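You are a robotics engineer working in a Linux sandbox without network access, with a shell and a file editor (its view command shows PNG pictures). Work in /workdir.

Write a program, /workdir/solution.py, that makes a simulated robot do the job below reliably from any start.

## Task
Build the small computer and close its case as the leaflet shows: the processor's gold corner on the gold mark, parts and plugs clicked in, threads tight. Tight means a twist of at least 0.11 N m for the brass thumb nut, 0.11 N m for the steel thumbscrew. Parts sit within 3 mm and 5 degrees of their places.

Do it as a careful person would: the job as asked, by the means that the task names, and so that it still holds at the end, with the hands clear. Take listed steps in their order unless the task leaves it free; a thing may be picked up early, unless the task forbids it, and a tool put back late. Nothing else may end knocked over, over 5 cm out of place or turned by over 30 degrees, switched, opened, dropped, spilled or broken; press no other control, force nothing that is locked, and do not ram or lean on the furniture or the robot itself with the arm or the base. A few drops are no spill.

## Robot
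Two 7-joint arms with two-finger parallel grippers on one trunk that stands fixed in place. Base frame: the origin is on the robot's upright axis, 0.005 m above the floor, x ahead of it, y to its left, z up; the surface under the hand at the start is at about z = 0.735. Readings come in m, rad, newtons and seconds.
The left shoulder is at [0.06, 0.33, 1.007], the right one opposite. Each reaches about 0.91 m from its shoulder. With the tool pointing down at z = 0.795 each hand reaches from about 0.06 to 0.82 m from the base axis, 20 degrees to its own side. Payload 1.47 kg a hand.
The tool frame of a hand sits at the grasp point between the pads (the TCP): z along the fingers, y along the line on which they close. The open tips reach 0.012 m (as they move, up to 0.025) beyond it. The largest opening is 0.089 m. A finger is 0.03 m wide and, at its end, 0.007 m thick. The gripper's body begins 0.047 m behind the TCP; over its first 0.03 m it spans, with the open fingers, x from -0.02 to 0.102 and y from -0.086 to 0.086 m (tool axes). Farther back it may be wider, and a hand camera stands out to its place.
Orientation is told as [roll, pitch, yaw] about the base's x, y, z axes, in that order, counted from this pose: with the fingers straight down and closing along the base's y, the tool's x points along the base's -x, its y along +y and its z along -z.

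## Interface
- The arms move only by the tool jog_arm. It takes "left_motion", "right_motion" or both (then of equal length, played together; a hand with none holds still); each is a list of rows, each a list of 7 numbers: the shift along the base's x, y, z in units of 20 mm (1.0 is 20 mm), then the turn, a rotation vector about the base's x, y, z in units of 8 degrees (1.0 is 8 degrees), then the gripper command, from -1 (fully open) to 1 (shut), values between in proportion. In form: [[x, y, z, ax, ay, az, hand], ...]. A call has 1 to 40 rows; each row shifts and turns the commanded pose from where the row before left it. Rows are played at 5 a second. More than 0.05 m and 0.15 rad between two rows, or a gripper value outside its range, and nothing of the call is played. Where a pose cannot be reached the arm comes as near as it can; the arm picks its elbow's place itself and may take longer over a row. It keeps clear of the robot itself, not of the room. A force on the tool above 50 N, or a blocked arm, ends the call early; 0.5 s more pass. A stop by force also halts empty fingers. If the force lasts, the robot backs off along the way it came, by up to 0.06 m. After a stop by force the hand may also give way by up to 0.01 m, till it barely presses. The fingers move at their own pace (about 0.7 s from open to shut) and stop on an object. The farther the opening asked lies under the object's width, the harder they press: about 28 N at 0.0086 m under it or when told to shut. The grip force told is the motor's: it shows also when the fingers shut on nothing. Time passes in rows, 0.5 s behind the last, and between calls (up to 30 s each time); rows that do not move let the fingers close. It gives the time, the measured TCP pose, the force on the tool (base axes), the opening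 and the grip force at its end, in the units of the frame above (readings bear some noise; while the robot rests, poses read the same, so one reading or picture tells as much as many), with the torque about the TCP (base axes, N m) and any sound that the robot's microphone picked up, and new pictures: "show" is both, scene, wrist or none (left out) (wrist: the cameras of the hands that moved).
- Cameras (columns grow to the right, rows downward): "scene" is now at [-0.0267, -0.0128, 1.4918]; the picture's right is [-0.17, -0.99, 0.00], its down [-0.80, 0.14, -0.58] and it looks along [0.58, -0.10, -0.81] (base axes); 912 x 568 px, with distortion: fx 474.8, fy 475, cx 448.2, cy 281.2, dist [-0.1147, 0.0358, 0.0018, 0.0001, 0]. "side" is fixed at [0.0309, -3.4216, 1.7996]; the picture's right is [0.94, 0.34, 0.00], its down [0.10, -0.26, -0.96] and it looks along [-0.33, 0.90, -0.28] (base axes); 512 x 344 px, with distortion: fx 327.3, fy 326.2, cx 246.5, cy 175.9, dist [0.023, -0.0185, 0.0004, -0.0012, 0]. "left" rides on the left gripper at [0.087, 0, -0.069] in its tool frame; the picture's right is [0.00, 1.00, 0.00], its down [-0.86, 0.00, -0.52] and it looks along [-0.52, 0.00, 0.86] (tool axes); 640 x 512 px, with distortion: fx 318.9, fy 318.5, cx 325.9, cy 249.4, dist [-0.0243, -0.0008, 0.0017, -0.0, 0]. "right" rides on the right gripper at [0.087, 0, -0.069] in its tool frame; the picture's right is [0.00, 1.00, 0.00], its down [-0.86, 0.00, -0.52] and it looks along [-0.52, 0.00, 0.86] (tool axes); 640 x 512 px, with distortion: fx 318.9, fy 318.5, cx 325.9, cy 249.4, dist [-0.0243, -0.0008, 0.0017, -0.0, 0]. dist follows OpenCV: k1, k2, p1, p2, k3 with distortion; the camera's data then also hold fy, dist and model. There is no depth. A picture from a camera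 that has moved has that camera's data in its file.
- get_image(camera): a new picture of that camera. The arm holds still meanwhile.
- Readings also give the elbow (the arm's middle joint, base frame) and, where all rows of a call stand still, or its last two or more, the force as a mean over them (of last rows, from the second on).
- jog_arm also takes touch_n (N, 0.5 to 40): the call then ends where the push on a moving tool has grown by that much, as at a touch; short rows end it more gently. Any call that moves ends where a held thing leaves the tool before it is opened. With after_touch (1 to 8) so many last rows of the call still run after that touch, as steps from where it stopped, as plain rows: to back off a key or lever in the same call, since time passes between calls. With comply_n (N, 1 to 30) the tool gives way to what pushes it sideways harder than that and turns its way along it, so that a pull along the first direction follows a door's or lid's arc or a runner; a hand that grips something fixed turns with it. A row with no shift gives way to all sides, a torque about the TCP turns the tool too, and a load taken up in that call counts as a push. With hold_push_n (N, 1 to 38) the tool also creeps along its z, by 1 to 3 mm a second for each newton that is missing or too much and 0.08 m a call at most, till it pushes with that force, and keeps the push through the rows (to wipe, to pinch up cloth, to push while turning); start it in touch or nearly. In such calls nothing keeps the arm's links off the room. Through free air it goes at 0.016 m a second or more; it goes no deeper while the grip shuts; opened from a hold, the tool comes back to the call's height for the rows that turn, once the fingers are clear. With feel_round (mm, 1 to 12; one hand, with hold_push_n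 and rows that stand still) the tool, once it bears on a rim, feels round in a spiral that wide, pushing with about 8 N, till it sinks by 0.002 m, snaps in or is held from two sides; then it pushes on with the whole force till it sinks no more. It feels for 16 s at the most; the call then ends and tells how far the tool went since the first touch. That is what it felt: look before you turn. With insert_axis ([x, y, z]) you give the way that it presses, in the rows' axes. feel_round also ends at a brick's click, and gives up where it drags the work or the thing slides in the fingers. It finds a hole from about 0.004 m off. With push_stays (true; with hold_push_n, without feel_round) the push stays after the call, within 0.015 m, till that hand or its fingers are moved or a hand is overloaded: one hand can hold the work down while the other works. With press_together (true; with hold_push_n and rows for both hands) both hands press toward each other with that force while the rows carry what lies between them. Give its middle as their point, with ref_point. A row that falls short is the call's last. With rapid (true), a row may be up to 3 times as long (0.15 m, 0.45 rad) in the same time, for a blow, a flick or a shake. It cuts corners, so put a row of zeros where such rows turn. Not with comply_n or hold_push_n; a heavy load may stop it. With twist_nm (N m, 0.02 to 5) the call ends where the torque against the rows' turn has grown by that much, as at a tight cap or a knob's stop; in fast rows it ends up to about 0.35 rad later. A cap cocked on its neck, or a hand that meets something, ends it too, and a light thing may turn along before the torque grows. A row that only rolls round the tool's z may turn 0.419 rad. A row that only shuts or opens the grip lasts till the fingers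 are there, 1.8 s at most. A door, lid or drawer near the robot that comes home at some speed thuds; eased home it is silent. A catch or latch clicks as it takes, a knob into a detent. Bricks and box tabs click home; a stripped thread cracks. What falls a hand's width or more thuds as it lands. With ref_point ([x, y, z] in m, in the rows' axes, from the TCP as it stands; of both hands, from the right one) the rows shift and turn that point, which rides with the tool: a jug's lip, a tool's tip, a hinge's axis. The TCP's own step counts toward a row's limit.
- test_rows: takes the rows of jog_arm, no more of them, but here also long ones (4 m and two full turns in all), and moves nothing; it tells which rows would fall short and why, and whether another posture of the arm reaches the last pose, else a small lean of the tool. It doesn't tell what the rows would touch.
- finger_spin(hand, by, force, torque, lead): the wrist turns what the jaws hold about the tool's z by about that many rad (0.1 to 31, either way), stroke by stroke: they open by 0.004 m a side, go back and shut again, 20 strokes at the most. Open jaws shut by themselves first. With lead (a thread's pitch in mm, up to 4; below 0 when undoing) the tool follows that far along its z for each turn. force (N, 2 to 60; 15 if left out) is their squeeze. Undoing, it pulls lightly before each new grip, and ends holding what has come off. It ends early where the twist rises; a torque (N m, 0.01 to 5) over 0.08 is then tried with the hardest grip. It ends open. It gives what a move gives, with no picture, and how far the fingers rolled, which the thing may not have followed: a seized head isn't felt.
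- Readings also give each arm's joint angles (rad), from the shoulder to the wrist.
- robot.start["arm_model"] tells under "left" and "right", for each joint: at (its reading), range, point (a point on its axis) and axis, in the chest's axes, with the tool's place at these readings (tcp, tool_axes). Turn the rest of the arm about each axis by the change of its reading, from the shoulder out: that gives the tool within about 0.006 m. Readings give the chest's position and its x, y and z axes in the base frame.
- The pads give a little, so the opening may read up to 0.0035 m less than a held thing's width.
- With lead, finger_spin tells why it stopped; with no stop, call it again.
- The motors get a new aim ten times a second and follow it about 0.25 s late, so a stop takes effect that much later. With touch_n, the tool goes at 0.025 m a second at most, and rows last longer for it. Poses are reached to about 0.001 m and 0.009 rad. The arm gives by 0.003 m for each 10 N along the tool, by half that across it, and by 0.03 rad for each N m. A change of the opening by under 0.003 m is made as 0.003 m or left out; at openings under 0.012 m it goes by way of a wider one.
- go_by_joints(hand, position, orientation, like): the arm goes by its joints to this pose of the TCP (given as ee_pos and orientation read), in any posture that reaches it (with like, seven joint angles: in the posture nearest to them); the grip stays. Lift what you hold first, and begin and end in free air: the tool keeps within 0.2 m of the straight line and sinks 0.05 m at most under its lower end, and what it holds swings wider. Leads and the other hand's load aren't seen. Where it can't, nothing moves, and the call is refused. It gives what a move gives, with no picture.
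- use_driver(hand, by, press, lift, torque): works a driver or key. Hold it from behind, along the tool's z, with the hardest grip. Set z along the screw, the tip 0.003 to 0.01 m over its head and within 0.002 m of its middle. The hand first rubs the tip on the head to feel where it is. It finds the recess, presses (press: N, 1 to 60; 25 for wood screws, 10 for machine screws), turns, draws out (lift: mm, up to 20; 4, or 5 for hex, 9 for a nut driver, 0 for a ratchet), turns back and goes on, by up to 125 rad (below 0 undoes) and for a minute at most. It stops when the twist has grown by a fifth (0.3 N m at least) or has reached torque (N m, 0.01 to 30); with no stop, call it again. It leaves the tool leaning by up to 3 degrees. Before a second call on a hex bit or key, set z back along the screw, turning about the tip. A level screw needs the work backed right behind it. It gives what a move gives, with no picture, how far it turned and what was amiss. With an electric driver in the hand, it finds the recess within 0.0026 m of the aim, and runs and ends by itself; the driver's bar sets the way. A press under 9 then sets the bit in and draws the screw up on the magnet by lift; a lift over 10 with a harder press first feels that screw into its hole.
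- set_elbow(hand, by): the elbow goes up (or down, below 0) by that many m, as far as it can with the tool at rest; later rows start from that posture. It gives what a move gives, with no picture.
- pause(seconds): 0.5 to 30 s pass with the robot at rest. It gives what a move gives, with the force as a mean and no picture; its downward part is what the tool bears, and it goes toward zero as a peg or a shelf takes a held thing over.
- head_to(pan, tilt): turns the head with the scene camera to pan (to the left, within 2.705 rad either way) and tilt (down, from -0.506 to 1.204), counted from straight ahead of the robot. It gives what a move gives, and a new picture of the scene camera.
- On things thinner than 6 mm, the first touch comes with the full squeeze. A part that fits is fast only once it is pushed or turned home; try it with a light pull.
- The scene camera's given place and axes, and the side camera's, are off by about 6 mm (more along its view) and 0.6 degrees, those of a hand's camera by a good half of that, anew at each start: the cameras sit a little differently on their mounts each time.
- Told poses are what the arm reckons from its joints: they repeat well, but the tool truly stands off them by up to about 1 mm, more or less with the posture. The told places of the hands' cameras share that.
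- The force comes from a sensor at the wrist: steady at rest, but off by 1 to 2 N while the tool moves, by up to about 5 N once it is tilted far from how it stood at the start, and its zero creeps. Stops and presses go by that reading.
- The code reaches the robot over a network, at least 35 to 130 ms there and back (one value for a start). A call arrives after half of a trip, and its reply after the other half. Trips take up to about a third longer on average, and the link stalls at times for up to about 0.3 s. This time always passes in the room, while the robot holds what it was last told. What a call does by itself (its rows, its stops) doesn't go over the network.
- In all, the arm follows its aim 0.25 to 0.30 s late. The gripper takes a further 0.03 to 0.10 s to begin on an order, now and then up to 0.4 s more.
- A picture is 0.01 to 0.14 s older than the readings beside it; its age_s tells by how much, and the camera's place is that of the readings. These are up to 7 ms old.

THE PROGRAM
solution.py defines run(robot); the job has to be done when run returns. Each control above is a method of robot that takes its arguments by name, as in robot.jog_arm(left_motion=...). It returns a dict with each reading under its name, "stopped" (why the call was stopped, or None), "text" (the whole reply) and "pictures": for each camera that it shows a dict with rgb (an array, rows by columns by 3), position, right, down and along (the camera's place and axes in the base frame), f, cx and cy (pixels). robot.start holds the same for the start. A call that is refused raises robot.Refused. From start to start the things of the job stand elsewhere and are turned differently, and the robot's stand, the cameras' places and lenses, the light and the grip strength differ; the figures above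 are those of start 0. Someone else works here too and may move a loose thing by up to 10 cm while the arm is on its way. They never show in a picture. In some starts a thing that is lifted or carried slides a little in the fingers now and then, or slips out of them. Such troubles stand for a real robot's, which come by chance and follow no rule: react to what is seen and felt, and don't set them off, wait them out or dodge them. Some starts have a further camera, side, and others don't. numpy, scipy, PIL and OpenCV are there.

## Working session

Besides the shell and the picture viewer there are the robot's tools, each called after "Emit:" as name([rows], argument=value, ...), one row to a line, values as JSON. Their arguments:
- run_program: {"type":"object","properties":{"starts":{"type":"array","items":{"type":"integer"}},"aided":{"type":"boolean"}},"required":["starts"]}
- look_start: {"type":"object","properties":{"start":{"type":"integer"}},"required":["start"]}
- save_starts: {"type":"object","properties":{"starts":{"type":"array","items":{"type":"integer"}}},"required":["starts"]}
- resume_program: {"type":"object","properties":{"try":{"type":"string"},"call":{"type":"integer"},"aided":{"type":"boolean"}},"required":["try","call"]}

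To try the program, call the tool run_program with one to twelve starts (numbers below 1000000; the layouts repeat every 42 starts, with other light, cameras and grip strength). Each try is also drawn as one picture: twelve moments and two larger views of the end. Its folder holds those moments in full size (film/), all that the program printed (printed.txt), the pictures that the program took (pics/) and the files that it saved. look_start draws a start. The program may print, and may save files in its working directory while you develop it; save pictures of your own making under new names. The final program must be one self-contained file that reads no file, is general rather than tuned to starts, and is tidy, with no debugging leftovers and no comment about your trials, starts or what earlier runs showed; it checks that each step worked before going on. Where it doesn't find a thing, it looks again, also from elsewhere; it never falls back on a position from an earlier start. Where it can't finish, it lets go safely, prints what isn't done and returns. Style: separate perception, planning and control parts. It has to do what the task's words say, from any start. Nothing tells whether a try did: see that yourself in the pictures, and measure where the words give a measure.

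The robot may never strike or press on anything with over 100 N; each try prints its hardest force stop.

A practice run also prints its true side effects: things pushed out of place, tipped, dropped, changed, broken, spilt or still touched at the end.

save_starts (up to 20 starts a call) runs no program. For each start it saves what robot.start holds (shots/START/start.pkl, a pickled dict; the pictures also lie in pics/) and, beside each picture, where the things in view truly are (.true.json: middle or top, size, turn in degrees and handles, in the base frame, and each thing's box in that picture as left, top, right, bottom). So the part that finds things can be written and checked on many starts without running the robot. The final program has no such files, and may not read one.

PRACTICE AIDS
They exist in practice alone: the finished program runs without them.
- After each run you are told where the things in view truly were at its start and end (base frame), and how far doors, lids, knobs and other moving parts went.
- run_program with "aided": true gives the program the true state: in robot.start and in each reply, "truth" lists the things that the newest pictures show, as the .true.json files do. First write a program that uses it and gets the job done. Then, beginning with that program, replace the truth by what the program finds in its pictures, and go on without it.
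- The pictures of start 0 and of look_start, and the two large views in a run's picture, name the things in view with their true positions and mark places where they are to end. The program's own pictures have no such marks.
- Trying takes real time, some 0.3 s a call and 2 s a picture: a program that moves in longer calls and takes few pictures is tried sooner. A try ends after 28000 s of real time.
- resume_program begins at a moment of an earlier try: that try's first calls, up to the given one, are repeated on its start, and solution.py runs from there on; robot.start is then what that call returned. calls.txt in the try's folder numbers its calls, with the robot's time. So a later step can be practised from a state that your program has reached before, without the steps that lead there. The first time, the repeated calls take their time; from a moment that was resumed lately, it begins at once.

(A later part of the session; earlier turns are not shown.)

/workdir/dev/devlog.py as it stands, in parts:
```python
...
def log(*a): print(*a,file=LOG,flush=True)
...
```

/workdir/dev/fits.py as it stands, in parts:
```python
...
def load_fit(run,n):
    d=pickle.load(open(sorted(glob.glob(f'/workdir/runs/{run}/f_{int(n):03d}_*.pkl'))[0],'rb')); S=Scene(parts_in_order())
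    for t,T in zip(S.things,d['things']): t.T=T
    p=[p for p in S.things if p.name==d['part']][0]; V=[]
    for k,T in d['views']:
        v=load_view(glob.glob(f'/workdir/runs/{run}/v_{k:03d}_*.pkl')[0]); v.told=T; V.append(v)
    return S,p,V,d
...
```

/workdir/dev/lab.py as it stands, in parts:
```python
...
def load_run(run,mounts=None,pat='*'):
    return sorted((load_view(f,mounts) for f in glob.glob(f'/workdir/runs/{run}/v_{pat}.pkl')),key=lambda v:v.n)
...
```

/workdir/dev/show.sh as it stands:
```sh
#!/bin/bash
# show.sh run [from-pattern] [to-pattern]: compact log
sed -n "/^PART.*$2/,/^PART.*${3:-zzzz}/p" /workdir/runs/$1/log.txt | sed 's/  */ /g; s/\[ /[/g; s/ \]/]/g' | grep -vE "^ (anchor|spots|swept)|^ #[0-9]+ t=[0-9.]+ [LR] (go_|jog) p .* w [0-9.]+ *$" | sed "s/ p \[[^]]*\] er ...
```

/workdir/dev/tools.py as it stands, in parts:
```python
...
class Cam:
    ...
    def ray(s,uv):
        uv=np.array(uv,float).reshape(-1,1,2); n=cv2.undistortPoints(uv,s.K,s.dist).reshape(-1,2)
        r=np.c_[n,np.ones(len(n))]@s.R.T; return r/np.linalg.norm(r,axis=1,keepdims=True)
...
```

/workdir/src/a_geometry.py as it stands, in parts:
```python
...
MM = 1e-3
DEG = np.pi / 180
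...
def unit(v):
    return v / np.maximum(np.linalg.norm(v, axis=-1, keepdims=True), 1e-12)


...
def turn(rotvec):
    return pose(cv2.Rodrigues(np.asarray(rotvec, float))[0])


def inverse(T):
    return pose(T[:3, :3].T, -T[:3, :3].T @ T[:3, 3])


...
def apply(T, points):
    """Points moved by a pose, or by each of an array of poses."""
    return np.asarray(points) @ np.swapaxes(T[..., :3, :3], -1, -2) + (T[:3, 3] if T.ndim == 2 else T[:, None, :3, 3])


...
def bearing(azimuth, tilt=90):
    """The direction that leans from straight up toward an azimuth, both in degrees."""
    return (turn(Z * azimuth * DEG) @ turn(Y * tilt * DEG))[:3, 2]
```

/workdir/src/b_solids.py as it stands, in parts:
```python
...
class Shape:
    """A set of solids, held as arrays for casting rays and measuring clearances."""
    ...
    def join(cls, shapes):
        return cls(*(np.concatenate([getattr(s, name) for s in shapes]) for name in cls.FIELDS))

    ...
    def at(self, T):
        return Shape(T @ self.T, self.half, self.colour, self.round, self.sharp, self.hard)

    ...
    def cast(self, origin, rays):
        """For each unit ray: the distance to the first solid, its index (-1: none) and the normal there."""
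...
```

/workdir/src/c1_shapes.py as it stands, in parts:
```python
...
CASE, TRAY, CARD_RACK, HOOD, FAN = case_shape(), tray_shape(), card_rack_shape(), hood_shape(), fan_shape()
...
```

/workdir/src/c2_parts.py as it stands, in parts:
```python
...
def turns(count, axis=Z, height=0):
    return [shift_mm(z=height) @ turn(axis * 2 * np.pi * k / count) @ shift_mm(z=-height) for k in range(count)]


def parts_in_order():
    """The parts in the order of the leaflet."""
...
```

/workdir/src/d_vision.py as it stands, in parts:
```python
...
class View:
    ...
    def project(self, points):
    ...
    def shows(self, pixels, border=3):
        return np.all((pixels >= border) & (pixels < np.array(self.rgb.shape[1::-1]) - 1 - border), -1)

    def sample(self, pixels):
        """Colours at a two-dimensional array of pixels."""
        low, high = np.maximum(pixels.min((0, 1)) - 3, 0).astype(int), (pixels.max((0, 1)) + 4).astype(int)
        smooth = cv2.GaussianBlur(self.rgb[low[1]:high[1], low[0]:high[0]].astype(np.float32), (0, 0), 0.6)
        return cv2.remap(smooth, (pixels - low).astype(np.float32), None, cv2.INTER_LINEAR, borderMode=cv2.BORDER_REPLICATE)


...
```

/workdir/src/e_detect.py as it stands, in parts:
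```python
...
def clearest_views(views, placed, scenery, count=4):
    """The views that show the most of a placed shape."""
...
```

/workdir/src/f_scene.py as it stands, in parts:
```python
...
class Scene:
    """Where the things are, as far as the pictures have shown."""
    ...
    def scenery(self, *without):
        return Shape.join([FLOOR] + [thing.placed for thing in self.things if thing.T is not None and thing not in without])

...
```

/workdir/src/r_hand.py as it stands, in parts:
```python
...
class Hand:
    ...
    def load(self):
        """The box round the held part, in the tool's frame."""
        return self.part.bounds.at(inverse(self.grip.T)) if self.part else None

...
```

View /tmp/m.png

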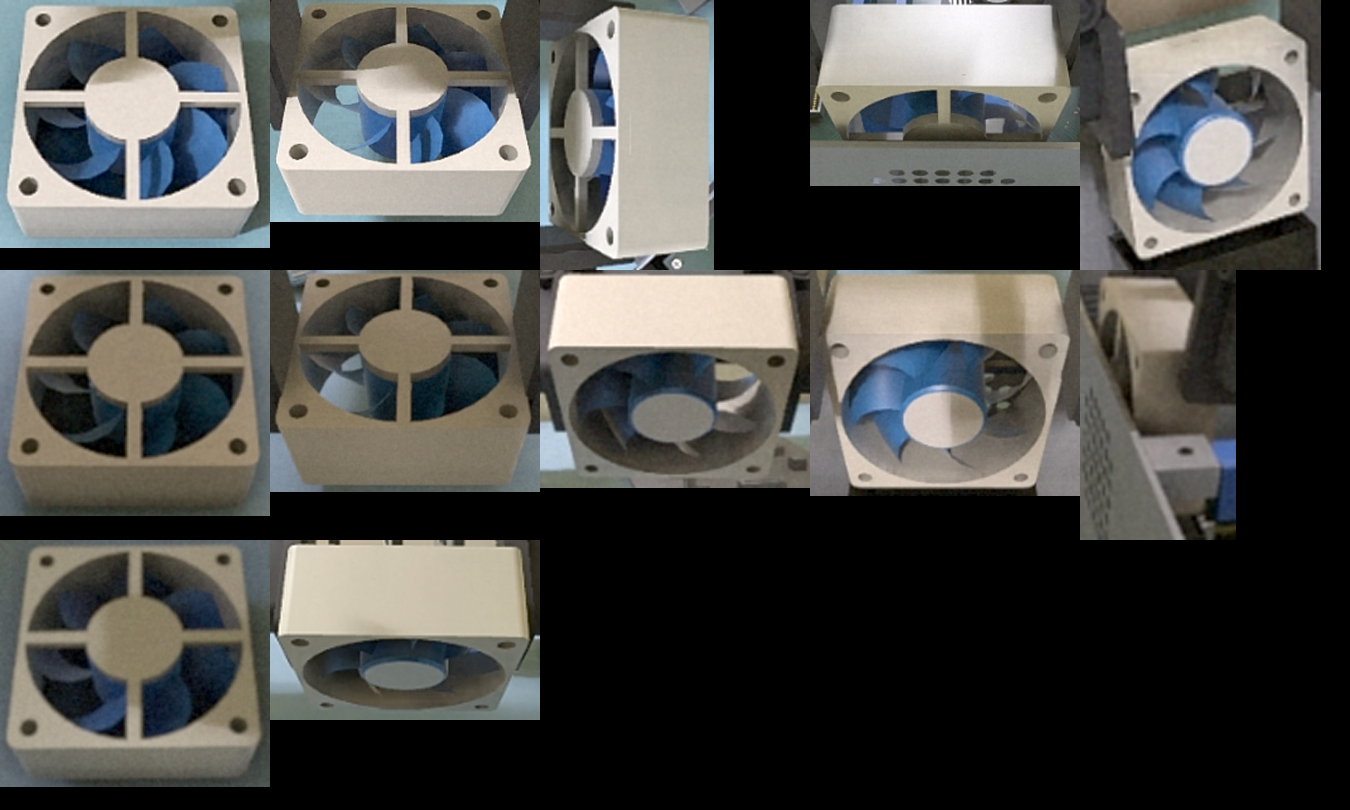

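```bash
cd /workdir && cat > dev/t_fan.py <<'EOF'
exec(open('/workdir/dev/fits.py').read().split("if __name__")[0])
def fan_views():
    out=[]
    for run in sorted(os.path.basename(r) for r in glob.glob('runs/*')):
        for f in sorted(glob.glob(f'runs/{run}/f_*fan.pkl'))[:4]:
            S,p,V,d=load_fit(run,int(os.path.basename(f).split('_')[1]))
            out+=[(run[:3]+run[9:]+'h',v,d['T'],S.scenery(p)) for v in V]
    for i in range(12):
        run=sorted(glob.glob(f'runs/*_start{i}/found.pkl'))[-1].split('/')[1]
        S=Scene(parts_in_order())
        for t,T in zip(S.things,pickle.load(open(f'runs/{run}/found.pkl','rb'))): t.T=T
        p=S.parts[10]; V=load_run(run,pickle.load(open(f'runs/{run}/cal.pkl','rb'))[0],'*survey')
        out+=[(run[:3]+run[9:]+'s',v,p.T,S.scenery(p)) for v in clearest_views(V,p.placed,S.scenery(p),4)]
    return out
PHI=np.linspace(0,2*np.pi,112,endpoint=False); RAD=np.arange(14.5,27,1.5)
def data(v,T,scenery):
    eye=apply(inverse(T),v.eye)/MM-(0,0,30); side=np.sign(eye[0])
    Q=np.dstack(np.broadcast_arrays(side*12.5,RAD[:,None]*np.cos(PHI),RAD[:,None]*np.sin(PHI)))
    P=apply(T,(Q+(0,0,30))*MM); px=v.project(P); world=Shape.join([FAN.at(T),scenery,v.blinds]); idx=world.cast(v.eye,unit(P-v.eye).reshape(-1,3))[1].reshape(len(RAD),-1)
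    ok=(idx>0)&(idx<len(FAN))&v.shows(px)
    if ok.sum()<100: return None
    rgb=v.sample(px); b=np.log(rgb[...,0]+10); b-=ndimage.uniform_filter1d(b,16,axis=1,mode='wrap')
    return dict(Q=Q,eye=eye,ok=ok,rgb=rgb,strut=(b*ok)[1:-1,::28].mean(),side=side,T=T)
if __name__=='__main__':
    D=[]
    for tag,v,T,sc in fan_views():
        d=data(v,T,sc)
        if d: D.append(dict(d,tag=tag,n=v.n))
    pickle.dump(D,open('/tmp/fan.pkl','wb'))
    for tag in sorted({d['tag'] for d in D}):
        print(tag,' '.join('%+d/%2d/%.2f'%(d['side'],np.degrees(np.arccos(abs(unit(d['eye'])[0]))),d['strut']) for d in D if d['tag']==tag))
EOF
python3 dev/t_fan.py; python3 - <<'EOF'
import json,glob
for i in range(12):
    for f in sorted(glob.glob(f'/workdir/shots/{i}/pics/*.true.json'))+glob.glob(f'/workdir/shots/{i}/*.true.json'):
        d=json.load(open(f)); d=d if isinstance(d,list) else d.get('things',d)
        t=[x for x in d if 'fan' in str(x)]
        if t: print(i,str(t[0])[:200]); break
EOF
```

```text
0065s +1/86/0.02 -1/63/0.06 -1/71/-0.06 -1/76/-0.09
0069s +1/35/1.24 +1/16/1.12 +1/51/1.06 +1/38/0.67
00810s +1/10/1.43 +1/23/1.13 +1/23/1.18 +1/38/0.74
00811s +1/ 5/1.21 +1/26/0.91 +1/28/0.94 +1/37/0.85
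0083s +1/ 7/1.30 +1/20/1.26 +1/26/1.23 +1/42/1.25
0084s +1/19/1.39 +1/27/1.14 +1/44/0.62
0088s +1/11/1.07 +1/20/1.04 +1/22/1.12 +1/39/1.00
0110h +1/33/1.36 +1/46/1.16 +1/66/0.18
0111h +1/27/1.37 +1/40/0.90 +1/67/0.79 +1/58/0.35 -1/35/0.15
0120h +1/32/1.45 +1/45/1.04 -1/50/0.26 -1/42/-0.02 +1/81/0.04
0121h +1/28/1.18 +1/42/0.88 -1/54/0.08 -1/43/-0.02 -1/72/0.02
0122h +1/33/1.45 +1/47/1.43 +1/67/0.57 +1/59/0.17 -1/44/0.07
0122s +1/15/1.31 +1/23/1.13 +1/23/1.17 +1/52/1.09
0140h +1/33/1.35 +1/45/1.14 -1/50/-0.05 -1/42/-0.02 +1/75/0.07
0140s +1/12/1.52 +1/27/1.42 +1/39/1.25 +1/40/1.26
0141h +1/32/1.59 +1/46/1.46 -1/51/0.02 -1/43/0.00 -1/47/0.04
0141s +1/30/1.46 +1/47/1.23 +1/46/1.27 +1/47/1.34
0146h -1/28/1.32 -1/40/0.96 +1/65/0.05 +1/58/0.03 -1/53/0.72
0146s -1/18/0.97 -1/19/1.05 -1/28/0.87 -1/52/0.72
0147h +1/29/1.25 +1/43/1.01 -1/50/0.01 -1/41/-0.04 +1/71/0.09
0147s +1/ 8/1.23 +1/30/1.10 +1/40/0.92 +1/55/0.77
0 {'name': 'low fan cooler', 'centre': [0.462, 0.261, 0.755], 'size': [0.058, 0.106, 0.04], 'yaw': -102.0, 'tilt': 0, 'foot_top_z': [0.735, 0.775], 'box': [370, 178, 425, 246]}
1 {'name': 'low fan cooler', 'centre': [0.479, 0.223, 0.761], 'size': [0.058, 0.106, 0.04], 'yaw': -108.0, 'tilt': 0, 'foot_top_z': [0.741, 0.781], 'box': [375, 127, 449, 214]}
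2 {'name': 'low fan cooler', 'centre': [0.494, 0.225, 0.763], 'size': [0.058, 0.106, 0.04], 'yaw': -15.0, 'tilt': 0, 'foot_top_z': [0.743, 0.783], 'box': [369, 160, 458, 231]}
3 {'name': 'low fan cooler', 'centre': [0.316, 0.317, 0.767], 'size': [0.058, 0.106, 0.04], 'yaw': 107.0, 'tilt': 0, 'foot_top_z': [0.747, 0.787], 'box': [353, 14, 419, 116]}
4 {'name': 'low fan cooler', 'centre': [0.443, 0.553, 0.766], 'size': [0.058, 0.106, 0.04], 'yaw': -34.0, 'tilt': 0, 'foot_top_z': [0.746, 0.786], 'box': [560, 143, 652, 218]}
5 {'name': 'low fan cooler', 'centre': [0.496, 0.256, 0.756], 'size': [0.058, 0.106, 0.04], 'yaw': 128.0, 'tilt': 0, 'foot_top_z': [0.736, 0.776], 'box': [383, 195, 444, 261]}
6 {'name': 'low fan cooler', 'centre': [0.396, 0.243, 0.759], 'size': [0.058, 0.106, 0.04], 'yaw': 35.0, 'tilt': 0, 'foot_top_z': [0.739, 0.779], 'box': [342, 142, 414, 208]}
7 {'name': 'low fan cooler', 'centre': [0.403, 0.239, 0.767], 'size': [0.058, 0.106, 0.04], 'yaw': -103.0, 'tilt': 0, 'foot_top_z': [0.747, 0.787], 'box': [326, 73, 394, 171]}
8 {'name': 'low fan cooler', 'centre': [0.611, 0.315, 0.76], 'size': [0.058, 0.106, 0.04], 'yaw': -106.0, 'tilt': 0, 'foot_top_z': [0.74, 0.78], 'box': [113, 283, 162, 338]}
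9 {'name': 'low fan cooler', 'centre': [0.409, 0.228, 0.75], 'size': [0.058, 0.106, 0.04], 'yaw': -178.0, 'tilt': 0, 'foot_top_z': [0.73, 0.77], 'box': [355, 82, 446, 145]}
10 {'name': 'low fan cooler', 'centre': [0.322, 0.228, 0.768], 'size': [0.058, 0.106, 0.04], 'yaw': 114.0, 'tilt': 0, 'foot_top_z': [0.748, 0.788], 'box': [324, 74, 388, 161]}
11 {'name': 'low fan cooler', 'centre': [0.495, 0.335, 0.758], 'size': [0.058, 0.106, 0.04], 'yaw': -78.0, 'tilt': 0, 'foot_top_z': [0.738, 0.778], 'box': [415, 119, 490, 219]}
```

```bash
cd /workdir && cat > /tmp/a.py <<'EOF'
exec(open('/workdir/dev/lab.py').read())
import json
D=pickle.load(open('/tmp/fan.pkl','rb'))
TR={}
for i in range(42):
    for f in sorted(glob.glob(f'/workdir/shots/{i}/pics/*.true.json'))+glob.glob(f'/workdir/shots/{i}/*.true.json'):
        d=json.load(open(f)); d=d if isinstance(d,list) else d.get('things',d)
        t=[x for x in d if 'fan' in x['name'] and 'cooler' not in x['name']]
        if t: TR[i]=t[0]; break
print({i:(t['yaw'],t['tilt']) for i,t in TR.items()}, TR[0], TR.get(5))
for d in D:
    if d['tag'][:4]=='0146':  # wrong face: turn about z
        d['Q']=d['Q']*(-1,-1,1); d['eye']=d['eye']*(-1,-1,1); d['side']*=-1; d['T']=d['T']@turn(Z*np.pi)
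    rgb=d['rgb']; b=np.log((rgb[...,2]+10)/(rgb[...,0]+10)); Q=d['Q']
    ok=d['ok']&((np.abs(Q[...,1:]).min(-1)>3)|(d['side']<0))
    xs=np.linspace(12.5,-12.5,26)*d['side']; ray=(Q-d['eye']); P=Q[ok][:,None]+(ray/ray[...,:1])[ok][:,None]*(xs-12.5*d['side'])[:,None]
    d['r']=np.hypot(P[...,1],P[...,2]); d['phi']=np.unwrap(np.arctan2(P[...,2],P[...,1]),axis=1); d['x']=P[...,0]; d['b']=b[ok]
PH=np.arange(16)/16*2*np.pi/7
def scores(d,a,b,x0,x1,c=0,PH=PH):
    r,x=d['r'],d['x']; alive=np.cumprod((r>13)&(r<28.3),1)>0
    psi=d['phi']-(a+c*(r-20))*DEG*x-b*DEG*(r-20)
    k=np.floor((psi[None]-PH[:,None,None])*7/(2*np.pi)); hit=((np.diff(k,axis=2)!=0)&(alive&(x>=x0)&(x<=x1)&(r<27.3))[:,1:]).any(2)
    use=(r.min(1)>13); h=hit[:,use].astype(float); h-=h.mean(0); bb=d['b'][use]
    return h@bb/len(d['b'])
best=[]
for a in np.arange(-4,4.1,.5):
    for b in (-2,-1,0,1,2):
        best.append((sum(scores(d,a,b,-9,9).max() for d in D[::2]),a,b))
print(sorted(best)[::-1][:6])
p=list(sorted(best)[-1][1:])+[-9,9,0]
f=lambda p: sum(scores(d,*p).max() for d in D)
for it in range(2):
    for j,s in enumerate((.2,.3,1,1,.03)):
        p=max(([*p[:j],p[j]+m*s,*p[j+1:]] for m in (-2,-1,0,1,2)),key=f)
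print(p,f(p))
PH2=np.arange(48)/48*2*np.pi/7
for tag in sorted({d['tag'] for d in D}):
    out=[]
    for d in D:
        if d['tag']==tag:
            s=scores(d,*p,PH=PH2); z=s@np.exp(7j*PH2)/24; out.append('%+d/%2d:%4.1f(%2d)'%(d['side'],np.degrees(np.arccos(abs(unit(d['eye'])[0]))),np.degrees(np.angle(z))/7%(360/7),abs(z)*1000))
    T=[d for d in D if d['tag']==tag][0]['T']; i=int(tag[3:-1])
    print(tag,' '.join(out),' up-truth %d'%((np.degrees(np.arctan2(T[1,2],T[0,2]))-TR[i]['yaw'])%360) if i in TR else '')
EOF
python3 /tmp/a.py
```

```text
{0: (76.0, 90), 1: (-31.0, 90), 2: (98.0, 90), 3: (12.0, 90), 4: (99.0, 90), 5: (-99.0, 0), 6: (-87.0, 90), 7: (80.0, 90), 8: (-8.0, 90), 9: (-73.0, 90), 10: (113.0, 90), 11: (-124.0, 90)} {'name': 'white case fan', 'centre': [0.555, 0.182, 0.747], 'size': [0.06, 0.025, 0.06], 'yaw': 76.0, 'tilt': 90, 'foot_top_z': [0.735, 0.76], 'box': [317, 246, 363, 291]} {'name': 'white case fan', 'centre': [0.625, 0.245, 0.766], 'size': [0.06, 0.025, 0.06], 'yaw': -99.0, 'tilt': 0, 'foot_top_z': [0.736, 0.796], 'box': [375, 285, 421, 324]}
[(0.852998843211136, 2.0, -2), (0.84087777194511, 1.5, -2), (0.829147022472492, 1.5, -1), (0.8137598651317601, 2.0, -1), (0.8022954535310814, 1.0, -2), (0.7541881192848728, 1.0, -1)]
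[1.6, -2.0, -9, 9, 0.0] 1.7143579313228388
0065s +1/86: 0.0( 0) -1/63:42.1(10) -1/71:50.0( 7) -1/76:49.2( 5)  up-truth 99
0069s +1/35:49.1(11) +1/16:50.8(35) +1/51:49.3(17) +1/38:38.5(25)  up-truth 269
00810s +1/10:15.6(46) +1/23: 9.8(26) +1/23:11.0(38) +1/38:16.7(12)  up-truth 0
00811s +1/ 5:11.3(25) +1/26:14.4(20) +1/28:14.5(11) +1/37: 9.6( 9)  up-truth 0
0083s +1/ 7:41.6(58) +1/20:34.8(24) +1/26:37.5(15) +1/42:40.0(17)  up-truth 179
0084s +1/19:27.6(16) +1/27:27.6(11) +1/44:23.1( 6)  up-truth 89
0088s +1/11:39.9(36) +1/20:42.2(13) +1/22:39.5(13) +1/39:36.3(13)  up-truth 179
0110h +1/33:39.3(20) +1/46:26.9( 9) +1/66:34.9( 8)  up-truth 180
0111h +1/27:42.7(12) +1/40:45.4( 4) +1/67:49.7( 2) +1/58: 0.5( 2) -1/35:43.1(14)  up-truth 180
0120h +1/32:37.1(15) +1/45: 8.6(13) -1/50: 7.2(15) -1/42: 9.0(11) +1/81:13.2( 2)  up-truth 180
0121h +1/28:34.8(26) +1/42:35.7(31) -1/54:33.9(15) -1/43:30.5(18) -1/72:18.4(11)  up-truth 180
0122h +1/33:17.3(26) +1/47:27.3(14) +1/67:17.7( 9) +1/59: 5.6( 9) -1/44:21.5(13)  up-truth 0
0122s +1/15:15.9(36) +1/23:17.4(17) +1/23:14.3(18) +1/52: 7.7( 7)  up-truth 0
0140h +1/33:39.1(19) +1/45:26.5(11) -1/50:19.4( 5) -1/42:21.1(20) +1/75:21.6(10)  up-truth 180
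0140s +1/12:40.9(43) +1/27:34.4(23) +1/39:37.3(13) +1/40:36.1(18)  up-truth 180
0141h +1/32:16.4(22) +1/46:41.4(10) -1/51:31.5(15) -1/43:30.6(19) -1/47:28.0(12)  up-truth 0
0141s +1/30:13.7(19) +1/47:17.1(15) +1/46:10.6(16) +1/47:13.7( 9)  up-truth 0
0146h +1/28:13.7(25) +1/40:14.3(10) -1/65: 2.2( 9) -1/58:48.3(12) +1/53: 7.2(11)  up-truth 359
0146s +1/18:13.5(30) +1/19:15.1(18) +1/28:11.6(22) +1/52:13.8(16)  up-truth 359
0147h +1/29:37.3(27) +1/43:26.3(14) -1/50:20.9(11) -1/41:20.9(16) +1/71:14.0( 3)  up-truth 179
0147s +1/ 8:41.6(38) +1/30:38.0(15) +1/40:41.9(11) +1/55:35.1( 9)  up-truth 179
```

```bash
cd /workdir && cat > /tmp/a.py <<'EOF'
exec(open('/workdir/dev/t_fan.py').read().split("if __name__=='__main__'")[0])
TR={0: 76.0, 1: -31.0, 2: 98.0, 3: 12.0, 4: 99.0, 6: -87.0, 7: 80.0, 8: -8.0, 9: -73.0, 10: 113.0, 11: -124.0}
XS=np.arange(-10,10.1,2); RS=np.arange(15,27.1,2); fix={}; D=[]
for tag,v,T,sc in fan_views():
    if tag not in fix:
        F=turn(Z*np.pi*(tag[:4]=='0146')); i=int(tag[3:-1])
        fix[tag]=F if i==5 else max((F@t for t in turns(4,X,30)),key=lambda G:(T@G)[:3,2]@bearing(TR[i]+270))
    T=T@fix[tag]; eye=apply(inverse(T),v.eye)/MM-(0,0,30)
    P=apply(T,np.stack(np.broadcast_arrays(XS[:,None,None],RS[:,None]*np.cos(PHI[::2]),30+RS[:,None]*np.sin(PHI[::2])),-1).reshape(-1,56,3)*MM)
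    world=Shape.join([FAN.at(T),sc,v.blinds]); idx=world.cast(v.eye,unit(P-v.eye).reshape(-1,3))[1].reshape(-1,56); px=v.project(P)
    ok=(world.colour[idx]==(40,65,100)).all(-1)&v.shows(px)
    if ok.sum()<100: continue
    rgb=v.sample(px); z=[]
    for b in (np.log((rgb[...,2]+10)/(rgb[...,0]+10)),np.log((rgb[...,2]+4)/(rgb[...,0]+4)),np.log((rgb[...,2]+25)/(rgb[...,0]+25))):
        for g in (b,np.tanh((b-np.median(b[ok]))/.15)):
            g=(g-ndimage.uniform_filter1d(g*ok,8,axis=1,mode='wrap')/(1e-6+ndimage.uniform_filter1d(1.*ok,8,axis=1,mode='wrap')))*ok
            z.append((g@np.exp(7j*PHI[::2])/56).reshape(len(XS),-1))
    D.append(dict(tag=tag,z=np.array(z),side=np.sign(eye[0]),ob=np.degrees(np.arccos(abs(unit(eye)[0])))))
pickle.dump(D,open('/tmp/fan2.pkl','wb'))
EOF
python3 /tmp/a.py; cat > /tmp/b.py <<'EOF'
import pickle,numpy as np,itertools
np.set_printoptions(precision=0,suppress=True,linewidth=200)
D=pickle.load(open('/tmp/fan2.pkl','rb')); XS=np.arange(-10,10.1,2); RS=np.arange(15,27.1,2)
Zs=np.array([d['z'] for d in D])
m=Zs[:,1].mean(0); print(np.degrees(np.angle(m)).T/7); print(abs(m).T*100)
for c in range(6):
    res=[]
    for a,b,x0,x1 in itertools.product(np.arange(0,4,.2),np.arange(-3,1,.25),(-10,-8,-6,-4,-2),(2,4,6,8,10)):
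        W=np.exp(-7j*np.radians(a*XS[:,None]+b*(RS-20)))*((XS>=x0)&(XS<=x1))[:,None]; r=(Zs[:,c]*W).sum((1,2)); u=r/abs(r)**.5
        res.append((abs(u.sum())/abs(u).sum(),a,b,x0,x1,np.degrees(np.angle(u.sum()))/7,r))
    q,a,b,x0,x1,p0,r=max(res,key=lambda t:t[0]); print(c,'%.3f a %.1f b %.2f'%(q,a,b),x0,x1,'p0 %.1f'%p0)
    if c==1:
        r=r*np.exp(-7j*np.radians(p0))
        for tag in sorted({d['tag'] for d in D}): print(tag,' '.join('%+d/%2d:%3d(%2d)'%(d['side'],d['ob'],np.degrees(np.angle(z)),abs(z)) for d,z in zip(D,r) if d['tag']==tag))
EOF
python3 /tmp/b.py
```

```text
[[ -5.  -5.  -3.   0.   1.   6.   6.  10.  10.  10.  11.]
 [ -7.  -3.  -0.  -1.   4.   7.  10.  10.  10.  10.   8.]
 [ -0.  -2.  -3.  -1.   2.   4.   5.   8.   8.   7.   5.]
 [-13.  -2.  -1.  -0.   1.   1.   2.   4.   4.   3.   2.]
 [ -6.  -3.  -1.  -1.   1.  -1.  -1.  -0.   0.   0.  -0.]
 [ -6.  -2.  -5.  -3.  -3.  -3.  -2.  -2.  -2.  -2.  -3.]
 [ -8.  -9.  -7.  -5.  -2.  -1.  -1.  -1.  -2.  -4.  -5.]]
[[ 1.  1.  1.  1.  1.  1.  1.  1.  2.  2.  2.]
 [ 1.  2.  2.  2.  1.  2.  2.  2.  3.  4.  4.]
 [ 1.  2.  2.  2.  2.  2.  3.  4.  4.  5.  5.]
 [ 1.  1.  1.  2.  3.  4.  4.  4.  5.  6.  6.]
 [ 1.  1.  1.  2.  2.  3.  4.  6.  8. 10.  8.]
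 [ 0.  1.  1.  2.  3.  4.  6.  8.  9.  9.  7.]
 [ 1.  2.  2.  3.  4.  5.  6.  5.  4.  2.  1.]]
0 nan a 0.0 b -3.00 -10 2 p0 nan
1 nan a 0.0 b -3.00 -10 2 p0 nan/tmp/b.py:9: RuntimeWarning: invalid value encountered in divide
  W=np.exp(-7j*np.radians(a*XS[:,None]+b*(RS-20)))*((XS>=x0)&(XS<=x1))[:,None]; r=(Zs[:,c]*W).sum((1,2)); u=r/abs(r)**.5
Traceback (most recent call last):
  File "/tmp/b.py", line 14, in <module>
    for tag in sorted({d['tag'] for d in D}): print(tag,' '.join('%+d/%2d:%3d(%2d)'%(d['side'],d['ob'],np.degrees(np.angle(z)),abs(z)) for d,z in zip(D,r) if d['tag']==tag))
                                                        ~~~~~~~~^^^^^^^^^^^^^^^^^^^^^^^^^^^^^^^^^^^^^^^^^^^^^^^^^^^^^^^^^^^^^^^^^^^^^^^^^^^^^^^^^^^^^^^^^^^^^^^^^^^^^^^^^^^^
  File "/tmp/b.py", line 14, in <genexpr>
    for tag in sorted({d['tag'] for d in D}): print(tag,' '.join('%+d/%2d:%3d(%2d)'%(d['side'],d['ob'],np.degrees(np.angle(z)),abs(z)) for d,z in zip(D,r) if d['tag']==tag))
                                                                 ~~~~~~~~~~~~~~~~~~^~~~~~~~~~~~~~~~~~~~~~~~~~~~~~~~~~~~~~~~~~~~~~~~~~~
ValueError: cannot convert float NaN to integer
```

```bash
cd /workdir && sed -i 's/u=r\/abs(r)\*\*.5/u=r\/(1e-9+abs(r))**.5/' /tmp/b.py && python3 /tmp/b.py | tail -n +15
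```

```text
0 0.664 a 0.4 b -1.75 -2 10 p0 3.5
1 0.689 a 0.0 b -3.00 -2 10 p0 8.8
0065s -1/63:-171( 0) -1/71: 26( 0) -1/76:117( 0)
0069s +1/35:-39( 2) +1/16:-50( 1) +1/51: 59( 0) +1/38:-131( 0)
00810s +1/10:-36( 4) +1/23:-50( 2) +1/23:-45( 4) +1/38: 64( 1)
00811s +1/ 5:-43( 2) +1/26: -4( 2) +1/28:-43( 1) +1/37:  3( 1)
0083s +1/ 7:-13( 5) +1/20: -1( 2) +1/26: 11( 2) +1/42: 13( 2)
0084s +1/19: 12( 2) +1/27:-29( 3) +1/44: 55( 0)
0088s +1/11:-23( 4) +1/20: 18( 2) +1/22:  5( 3) +1/39: 35( 1)
0110h +1/33: 15( 4) +1/46:-69( 0) +1/66:-178( 0)
0111h +1/27: 21( 1) +1/40: 81( 0) +1/67: 47( 0) +1/58: 76( 0) -1/35:-22( 1)
0120h +1/32: 33( 2) +1/45:-135( 0) -1/50:-83( 0) -1/42: 61( 0) +1/81:  9( 0)
0121h +1/28: 28( 2) +1/42: 17( 1) -1/54:-173( 0) -1/43:-97( 0) -1/72:154( 0)
0122h +1/33: 12( 5) +1/47:114( 1) +1/67:-44( 0) +1/59:-84( 0) -1/44:-59( 0)
0122s +1/15:-31( 5) +1/23:  6( 5) +1/23: 11( 3) +1/52:-50( 0)
0140h +1/33: 18( 4) +1/45:-70( 1) -1/50: 73( 0) -1/42:104( 0) +1/75:-103( 0)
0140s +1/12:-29( 7) +1/27:  7( 0) +1/39: 75( 1) +1/40: 56( 2)
0141h +1/32: -2( 3) +1/46:-144( 0) -1/51:-27( 0) -1/43: 83( 0) -1/47: 69( 0)
0141s +1/30: -4( 2) +1/47: 13( 0) +1/46: 42( 1) +1/47: -6( 0)
0146h +1/28:-19( 4) +1/40:  6( 0) -1/65:152( 0) -1/58: 32( 0) +1/53: 21( 1)
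0146s +1/18:-28( 4) +1/19: 19( 2) +1/28: -8( 3) +1/52: -4( 1)
0147h +1/29:-10( 1) +1/43:-60( 0) -1/50: 91( 0) -1/41:108( 1) +1/71:144( 0)
0147s +1/ 8:-17( 3) +1/30: 27( 2) +1/40: 37( 1) +1/55:-17( 1)
2 0.602 a 0.4 b -1.25 -2 10 p0 1.8
3 0.661 a 0.0 b -3.00 -2 10 p0 8.9
4 0.719 a 0.0 b -3.00 -2 10 p0 8.4
5 0.713 a 0.0 b -3.00 -2 10 p0 8.6
```

```bash
cd /workdir && cat > /tmp/a.py <<'EOF'
exec(open('/workdir/dev/lab.py').read())
TR={0: 76.0, 1: -31.0, 2: 98.0, 3: 12.0, 4: 99.0, 6: -87.0, 7: 80.0, 8: -8.0, 9: -73.0, 10: 113.0, 11: -124.0}
D=pickle.load(open('/tmp/fan.pkl','rb')); fix={}
for d in D:
    tag=d['tag']
    if tag not in fix:
        F=turn(Z*np.pi*(tag[:4]=='0146')); i=int(tag[3:-1])
        fix[tag]=F if i==5 else max((F@t for t in turns(4,X)),key=lambda G:(d['T']@G)[:3,2]@bearing(TR[i]+270))
    R=fix[tag][:3,:3]; Q=d['Q']@R; d['eye']=d['eye']@R; d['side']=np.sign(d['eye'][0])
    rgb=d['rgb']; b=np.log((rgb[...,2]+15)/(rgb[...,0]+15))
    ok=d['ok']&((np.abs(Q[...,1:]).min(-1)>3.5)|(d['side']<0))
    xs=np.linspace(12.5,-12.5,18)*d['side']; ray=(Q-d['eye']); P=Q[ok][:,None]+(ray/ray[...,:1])[ok][:,None]*(xs-12.5*d['side'])[:,None]
    r=np.hypot(P[...,1],P[...,2]); use=r.min(1)>13
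    d['r']=r[use]; d['phi']=np.unwrap(np.arctan2(P[...,2],P[...,1]),axis=1)[use]; d['x']=P[use][...,0]; b=b[ok][use]; b=np.tanh((b-b.mean())/b.std()); d['b']=(b-b.mean())/b.std()
    d['ob']=np.degrees(np.arccos(abs(unit(d['eye'])[0])))
def hits(d,p,ph=0):
    p0,a,c,b,b2,a2,x0,x1,s0,s1,R=p; r,x=d['r']-20,d['x']
    psi=d['phi']-DEG*(p0+ph+(a+c*r+a2*x)*x+(b+b2*r)*r)
    return ((np.diff(np.floor(psi*7/(2*np.pi)))!=0)&((x>=x0+s0*r)&(x<=x1+s1*r)&(r<R-20))[:,1:]).any(1)
def score(d,p,ph=0): return hits(d,p,ph)@d['b']/len(d['b'])
E=[d for d in D if d['ob']<62][::2]
f=lambda p: np.mean([score(d,p) for d in E])
rnd=np.random.default_rng(0); m=np.array([0,2,0,-1.5,0,0,-9,9,0,0,27.]); s=np.array([15,1.5,.05,.8,.05,.04,2,2,.2,.2,.5])
for it in range(30):
    P=m+s*rnd.normal(size=(120,11)); v=np.array([f(p) for p in P]); top=P[np.argsort(-v)[:18]]; s=.6*s+.4*np.sqrt(np.mean((top-m)**2,0)); m=top.mean(0)
print(m.round(3).tolist(),f(m))
for tag in sorted({d['tag'] for d in D}):
    print(tag,' '.join('%+d/%2d:%2d|%2d'%(d['side'],d['ob'],100*score(d,m),100*max(score(d,m,k*90) for k in (1,2,3))) for d in D if d['tag']==tag))
EOF
time python3 /tmp/a.py
```

```text
[-3.143, 2.097, -0.05, -0.869, -0.159, 0.061, -10.908, 7.21, 0.532, 0.029, 27.158] 0.31093398
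0065s +1/86: 0| 0 -1/63:37|38 -1/71:35|40 -1/76:25|27
0069s +1/35:36|28 +1/16:23|15 +1/51:38|27 +1/38:11|21
00810s +1/10:22|11 +1/23:29|24 +1/23:32|24 +1/38:31|26
00811s +1/ 5:16| 4 +1/26:34|27 +1/28:31|28 +1/37:30|23
0083s +1/ 7:14|10 +1/20:33|24 +1/26:30|23 +1/42:32|25
0084s +1/19:30|22 +1/27:26|16 +1/44:32|27
0088s +1/11:15|10 +1/20:29|22 +1/22:32|22 +1/39:28|23
0110h +1/33:39|30 +1/46:25|30 +1/66:16|32
0111h +1/27:30|26 +1/40:29|31 +1/67:33|30 +1/58:29|36 -1/35:33|37
0120h +1/32:34|26 +1/45:24|33 -1/50:20|34 -1/42:22|31 +1/81: 0| 0
0121h +1/28:42|32 +1/42:39|32 -1/54:38|33 -1/43:30|26 -1/72:21|25
0122h +1/33:30|19 +1/47:19|32 +1/67:23|29 +1/59:32|30 -1/44:30|36
0122s +1/15:23|15 +1/23:33|25 +1/23:33|25 +1/52:30|27
0140h +1/33:39|29 +1/45:25|31 -1/50:25|31 -1/42:26|31 +1/75:-1|-1
0140s +1/12:34|15 +1/27:39|30 +1/39:35|28 +1/40:37|29
0141h +1/32:35|25 +1/46:22|38 -1/51:25|35 -1/43:23|30 -1/47:16|20
0141s +1/30:20|14 +1/47:39|32 +1/46:37|32 +1/47:37|32
0146h +1/28:37|24 +1/40:34|28 -1/65:37|38 -1/58:12|18 +1/53:35|32
0146s +1/18:26|19 +1/19:25|17 +1/28:35|32 +1/52:35|29
0147h +1/29:38|29 +1/43:29|37 -1/50:23|32 -1/41:27|32 +1/71:-2| 3
0147s +1/ 8:12| 6 +1/30:36|29 +1/40:36|32 +1/55:35|29
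real	0m19.315s
user	0m19.284s
sys	0m0.053s
```

```bash
cd /workdir && python3 - <<'EOF'
s=open('/tmp/a.py').read()
s=s[:s.index("E=[d for d in D")]
s=s.replace("    R=fix[tag][:3,:3];","    d['k']=int(round(np.arctan2(fix[tag][2,1],fix[tag][2,2])/(np.pi/2)))%4; d['first']=tag[-1]=='s' or d is next(e for e in D if e['tag']==tag)\n    R=fix[tag][:3,:3];")
s+='''
E=[d for d in D if d['ob']<62 and (d['side']<0 or d['n']%2)]
def g(d,p):
    s=np.array([score(d,p,k*90) for k in range(4)]); return (s[0] if d['first'] else s.max())-.6*s.mean()
f=lambda p: np.mean([g(d,p) for d in E])
rnd=np.random.default_rng(0); m=np.array([-3.143, 2.097, -0.05, -0.869, -0.159, 0.061, -10.908, 7.21, 0.532, 0.029, 27.158]); s=np.array([15,1.5,.1,1.5,.1,.06,4,4,.6,.6,1])/3
for it in range(25):
    P=m+s*rnd.normal(size=(80,11)); v=np.array([f(p) for p in P]); top=P[np.argsort(-v)[:14]]; s=.6*s+.4*np.sqrt(np.mean((top-m)**2,0)); m=top.mean(0)
print(m.round(3).tolist(),f(m))
for tag in sorted({d['tag'] for d in D}):
    o=[]
    for d in D:
        if d['tag']==tag:
            s=np.array([score(d,m,k*90) for k in range(4)]); o.append('%+d/%2d:k%d(%2d)'%(d['side'],d['ob'],s.argmax(),100*np.diff(np.sort(s))[-1])); k=d['k']
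    print(tag,' '.join(o),'own frame k',(-k)%4)
'''
open('/tmp/c.py','w').write(s)
EOF
time python3 /tmp/c.py
```

```text
[-2.159, 2.37, -0.059, -1.111, -0.168, 0.024, -8.694, 7.062, 0.047, 0.047, 27.179] 0.17564808
0065s +1/86:k0( 0) -1/63:k0( 3) -1/71:k0( 4) -1/76:k1( 1) own frame k 0
0069s +1/35:k0( 6) +1/16:k0( 5) +1/51:k0(10) +1/38:k1( 6) own frame k 0
00810s +1/10:k0( 8) +1/23:k0( 7) +1/23:k0( 7) +1/38:k0( 6) own frame k 1
00811s +1/ 5:k0( 9) +1/26:k0( 5) +1/28:k0( 4) +1/37:k0( 5) own frame k 1
0083s +1/ 7:k0( 1) +1/20:k0( 8) +1/26:k0( 8) +1/42:k0( 6) own frame k 3
0084s +1/19:k0( 8) +1/27:k0( 7) +1/44:k0( 5) own frame k 2
0088s +1/11:k0( 2) +1/20:k0( 3) +1/22:k0( 9) +1/39:k0( 5) own frame k 3
0110h +1/33:k0( 9) +1/46:k1( 5) +1/66:k1( 8) own frame k 3
0111h +1/27:k0( 4) +1/40:k3( 2) +1/67:k0( 2) +1/58:k2( 1) -1/35:k3( 6) own frame k 3
0120h +1/32:k0( 6) +1/45:k2( 5) -1/50:k2(12) -1/42:k2( 5) +1/81:k0( 0) own frame k 3
0121h +1/28:k0(12) +1/42:k0( 8) -1/54:k0(12) -1/43:k0( 6) -1/72:k1( 5) own frame k 3
0122h +1/33:k0( 9) +1/47:k3( 6) +1/67:k3( 5) +1/59:k1( 0) -1/44:k3( 7) own frame k 1
0122s +1/15:k0( 7) +1/23:k0( 3) +1/23:k0( 7) +1/52:k0( 3) own frame k 1
0140h +1/33:k0( 9) +1/45:k1( 5) -1/50:k1( 6) -1/42:k1( 6) +1/75:k3( 0) own frame k 3
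0140s +1/12:k0(15) +1/27:k0( 8) +1/39:k0( 5) +1/40:k0( 9) own frame k 3
0141h +1/32:k0( 8) +1/46:k2( 8) -1/51:k2(10) -1/43:k2( 7) -1/47:k2( 2) own frame k 1
0141s +1/30:k0( 5) +1/47:k0( 6) +1/46:k0( 4) +1/47:k0( 6) own frame k 1
0146h +1/28:k0(11) +1/40:k0( 5) -1/65:k0( 2) -1/58:k2( 2) +1/53:k0( 2) own frame k 1
0146s +1/18:k0( 6) +1/19:k0( 8) +1/28:k0( 4) +1/52:k0( 5) own frame k 1
0147h +1/29:k0(12) +1/43:k1( 6) -1/50:k1( 8) -1/41:k1( 6) +1/71:k3( 0) own frame k 3
0147s +1/ 8:k0( 2) +1/30:k0( 7) +1/40:k0( 2) +1/55:k0( 4) own frame k 3
real	0m45.583s
user	0m45.647s
sys	0m0.047s
```

```bash
cd /workdir
W=150 dev/show.sh 014_start1 'left memory' 'right memory' | head -32; W=150 dev/show.sh 014_start1 'data plug' 'power plug' | head -40
```

```text
PART left memory module cpu 78
 pick left 1 cost 0.72 width 6.8 open 24.7 [658.7 216. 789.6 -180. 0. -19.9]
 follow card holder near 0.38 far 0.38 c 0.39 n 676 moved [0.15 -1.09 0. 0. -0. -0.22]
 follow left memory module near 0.72 far 0.66 c 0.62 n 132 moved [-0.12 3.05 -0.02 -0. -0. -0.14]
 #338 L jog {'touch_n': 6} F [0.4 -0.9 0.3] w 24.9 
 seat cost 0.69 open 15.6 [514. -105. 801.4 -180. 0. -9.4]
 follow left memory module near 0.64 far 0.66 c 0.47 n 321 moved [0.83 -0.91 -0.25 0.16 0.18 0.63]
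 over seat [1.08 0.16 25.19 0.11 -0.37 -0.51]
 #354 L jog {'touch_n': 3} F [0.2 -0.8 0.5] w 6.9 TOUCH 
 down? [0.67 0.34 15.08 0.04 0.26 -0.05]
 wiggled 0.6 [0.71 0.49 14.88 -0.06 -0.37 -0.11]
 down? [0.73 0.56 14.89 0.17 -0.37 -0.22]
 wiggled 1.2 [0.65 0.51 14.59 0.22 -0.26 -0.05]
 down? [0.65 0.51 14.59 0.22 -0.26 -0.17]
 wiggled 1.8000000000000003 [0.92 0.56 12.99 0.11 -0.37 -0.05]
 #361 L jog {'touch_n': 3} F [2. -1.2 -0.2] w 6.9 TOUCH 
 down? [0.92 0.58 12.69 0.22 -0.09 -0.17]
 wiggled 1.8000000000000003 [0.82 0.61 10.58 0.05 -0.26 -0.05]
 #364 L jog {'touch_n': 3} F [1.8 -1. 0.4] w 6.9 TOUCH 
 down? [0.87 0.56 10.39 0.22 -0.14 -0.17]
 wiggled 1.8000000000000003 [0.74 0.47 8.88 -0.3 -0.03 -0.05]
 #367 L jog {'touch_n': 3} F [3.4 -0.4 0.3] w 6.9 TOUCH 
 down? [0.79 0.35 8.78 -0.47 0.02 -0.05]
 wiggled 1.8000000000000003 [0.73 0.5 8.28 -0.01 0.14 0.06]
 down? [0.75 0.58 8.29 0.22 0.14 0.06]
 wiggled 2.6000000000000005 [0.82 0.55 7.88 0.05 0.03 0.06]
FAILED it did not go into its seat
 seat cost 0.69 open 15.6 [513.1 -105.4 801.1 179.9 0.2 -8.8]
 follow left memory module near 0.68 far 0.70 c 0.49 n 322 moved [-0.02 0.16 0.16 0.22 -0.26 0.09]
 over seat [-0.39 -0.04 24.94 0.05 0.56 -0.06]
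 #380 L jog {'touch_n': 3} F [1.3 -1.1 0.3] w 6.9 TOUCH 
 down? [1.23 0.34 15.54 0.29 0.11 -0.18]
PART data plug cpu 102
 pick right 6 cost 6.68 width 15.7 open 19.9 [496.6 -264.5 813.5 -180. -0. 80.6]
 follow data plug near 0.78 far 0.79 c 0.80 n 152 moved [-0.86 0.1 0.17 -0.02 0. 0.86]
 #760 R jog {'touch_n': 6} F [-0.6 0.8 1.4] w 20.1 
 follow data plug near 0.76 far 0.76 c 0.80 n 203 moved [-0.48 -0.68 0.34 -0.13 -2.11 0.03]
 hand over 0 cost 3.86 + 0.00 [442.6 -224.2 826.9 -179.9 -37.2 80.6] [442.9 -175.4 832.9 -125. -0. 170.6]
 #764 R jog {'touch_n': 7} F [1.3 1.3 2.5] w 15.9 
 follow data plug near 0.54 far 0.60 c 0.74 n 125 moved [-2.28 0.72 1.48 0.58 -7.76 12.28]
 #772 L jog {'touch_n': 6} F [0.7 -1.1 -1.6] w 26.1 
 seat cost 0.04 open 25.9 [441.9 -143.9 800.2 180. -0.1 170.6]
 #777 L jog {'touch_n': 7} F [0.4 -1.3 -1.8] w 8.7 
 follow data plug near 0.55 far 0.64 c 0.45 n 251 moved [-5.7 0.1 -0.34 0.84 9.04 0.42]
 over seat [0.65 0.5 14.82 -0.83 9.33 -0.33]
 follow data plug near 0.67 far 0.69 c 0.42 n 255 moved [-1.72 -0.32 0.64 -0.29 3.67 -0.04]
 over seat [0.19 -0.38 15.44 0.15 3.83 0.18]
 follow data plug near 0.67 far 0.69 c 0.35 n 255 moved [-0.04 0.16 -0.54 -0.2 1.39 -0.28]
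 over seat [0.43 -0.12 14.98 0.46 1.38 0.31]
 #789 L jog {'touch_n': 3} F [0.1 -1.6 -2.2] w 8.4 TOUCH 
 down? [-0.1 -1.19 8.73 0.07 -0.05 -0.13]
 wiggled 0.6 [-0.22 -1.13 7.75 -0.32 -0.11 0.06]
 #792 L jog {'touch_n': 3} F [0.1 -2.3 -1.6] w 8.4 TOUCH 
 down? [-0.09 -1.15 7.09 -0.04 0.06 0.19]
 wiggled 0.6 [-0.1 -1.11 7.04 -0.15 -0.11 -0.01]
 down? [-0.04 -1.07 7.04 -0.32 -0.11 -0.17]
 wiggled 1.2 [-0.06 -1.08 6.98 -0.26 -0.22 -0.27]
 down? [-0.1 -1. 6.91 -0.04 0.01 -0.27]
 wiggled 1.8000000000000003 [-0.14 -0.95 6.85 -0.1 -0.11 -0.23]
 down? [-0.1 -0.99 6.91 -0.04 0.01 -0.21]
 wiggled 2.6000000000000005 [-0.16 -0.85 6.75 -0.1 -0.11 -0.23]
FAILED it did not go into its seat
 seat cost 0.19 open 20.7 [431.3 -142.5 798.3 179.6 14. 170.6]
 #803 L jog {'touch_n': 7} F [0.4 -1.5 -2.] w 8.4 
 follow data plug near 0.77 far 0.77 c 0.31 n 251 moved [-0.11 0.21 0.14 0.11 0.14 -0.13]
 over seat [0.04 1.02 15.39 -0.03 0.26 -0.01]
 #808 L jog {'touch_n': 3} F [0. -2. -1.5] w 8.4 TOUCH 
 down? [-0.13 -0.73 7.69 -0.03 0.26 -0.01]
 wiggled 0.6 [-0.22 -0.66 7.52 -0.37 -0.42 -0.33]
 down? [-0.24 -0.51 7.56 -0.2 -0.25 -0.28]
 wiggled 1.2 [-0.11 -0.74 7.12 -0.37 -0.42 -0.33]
 down? [-0.16 -0.78 7.14 -0.32 -0.2 -0.31]
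```

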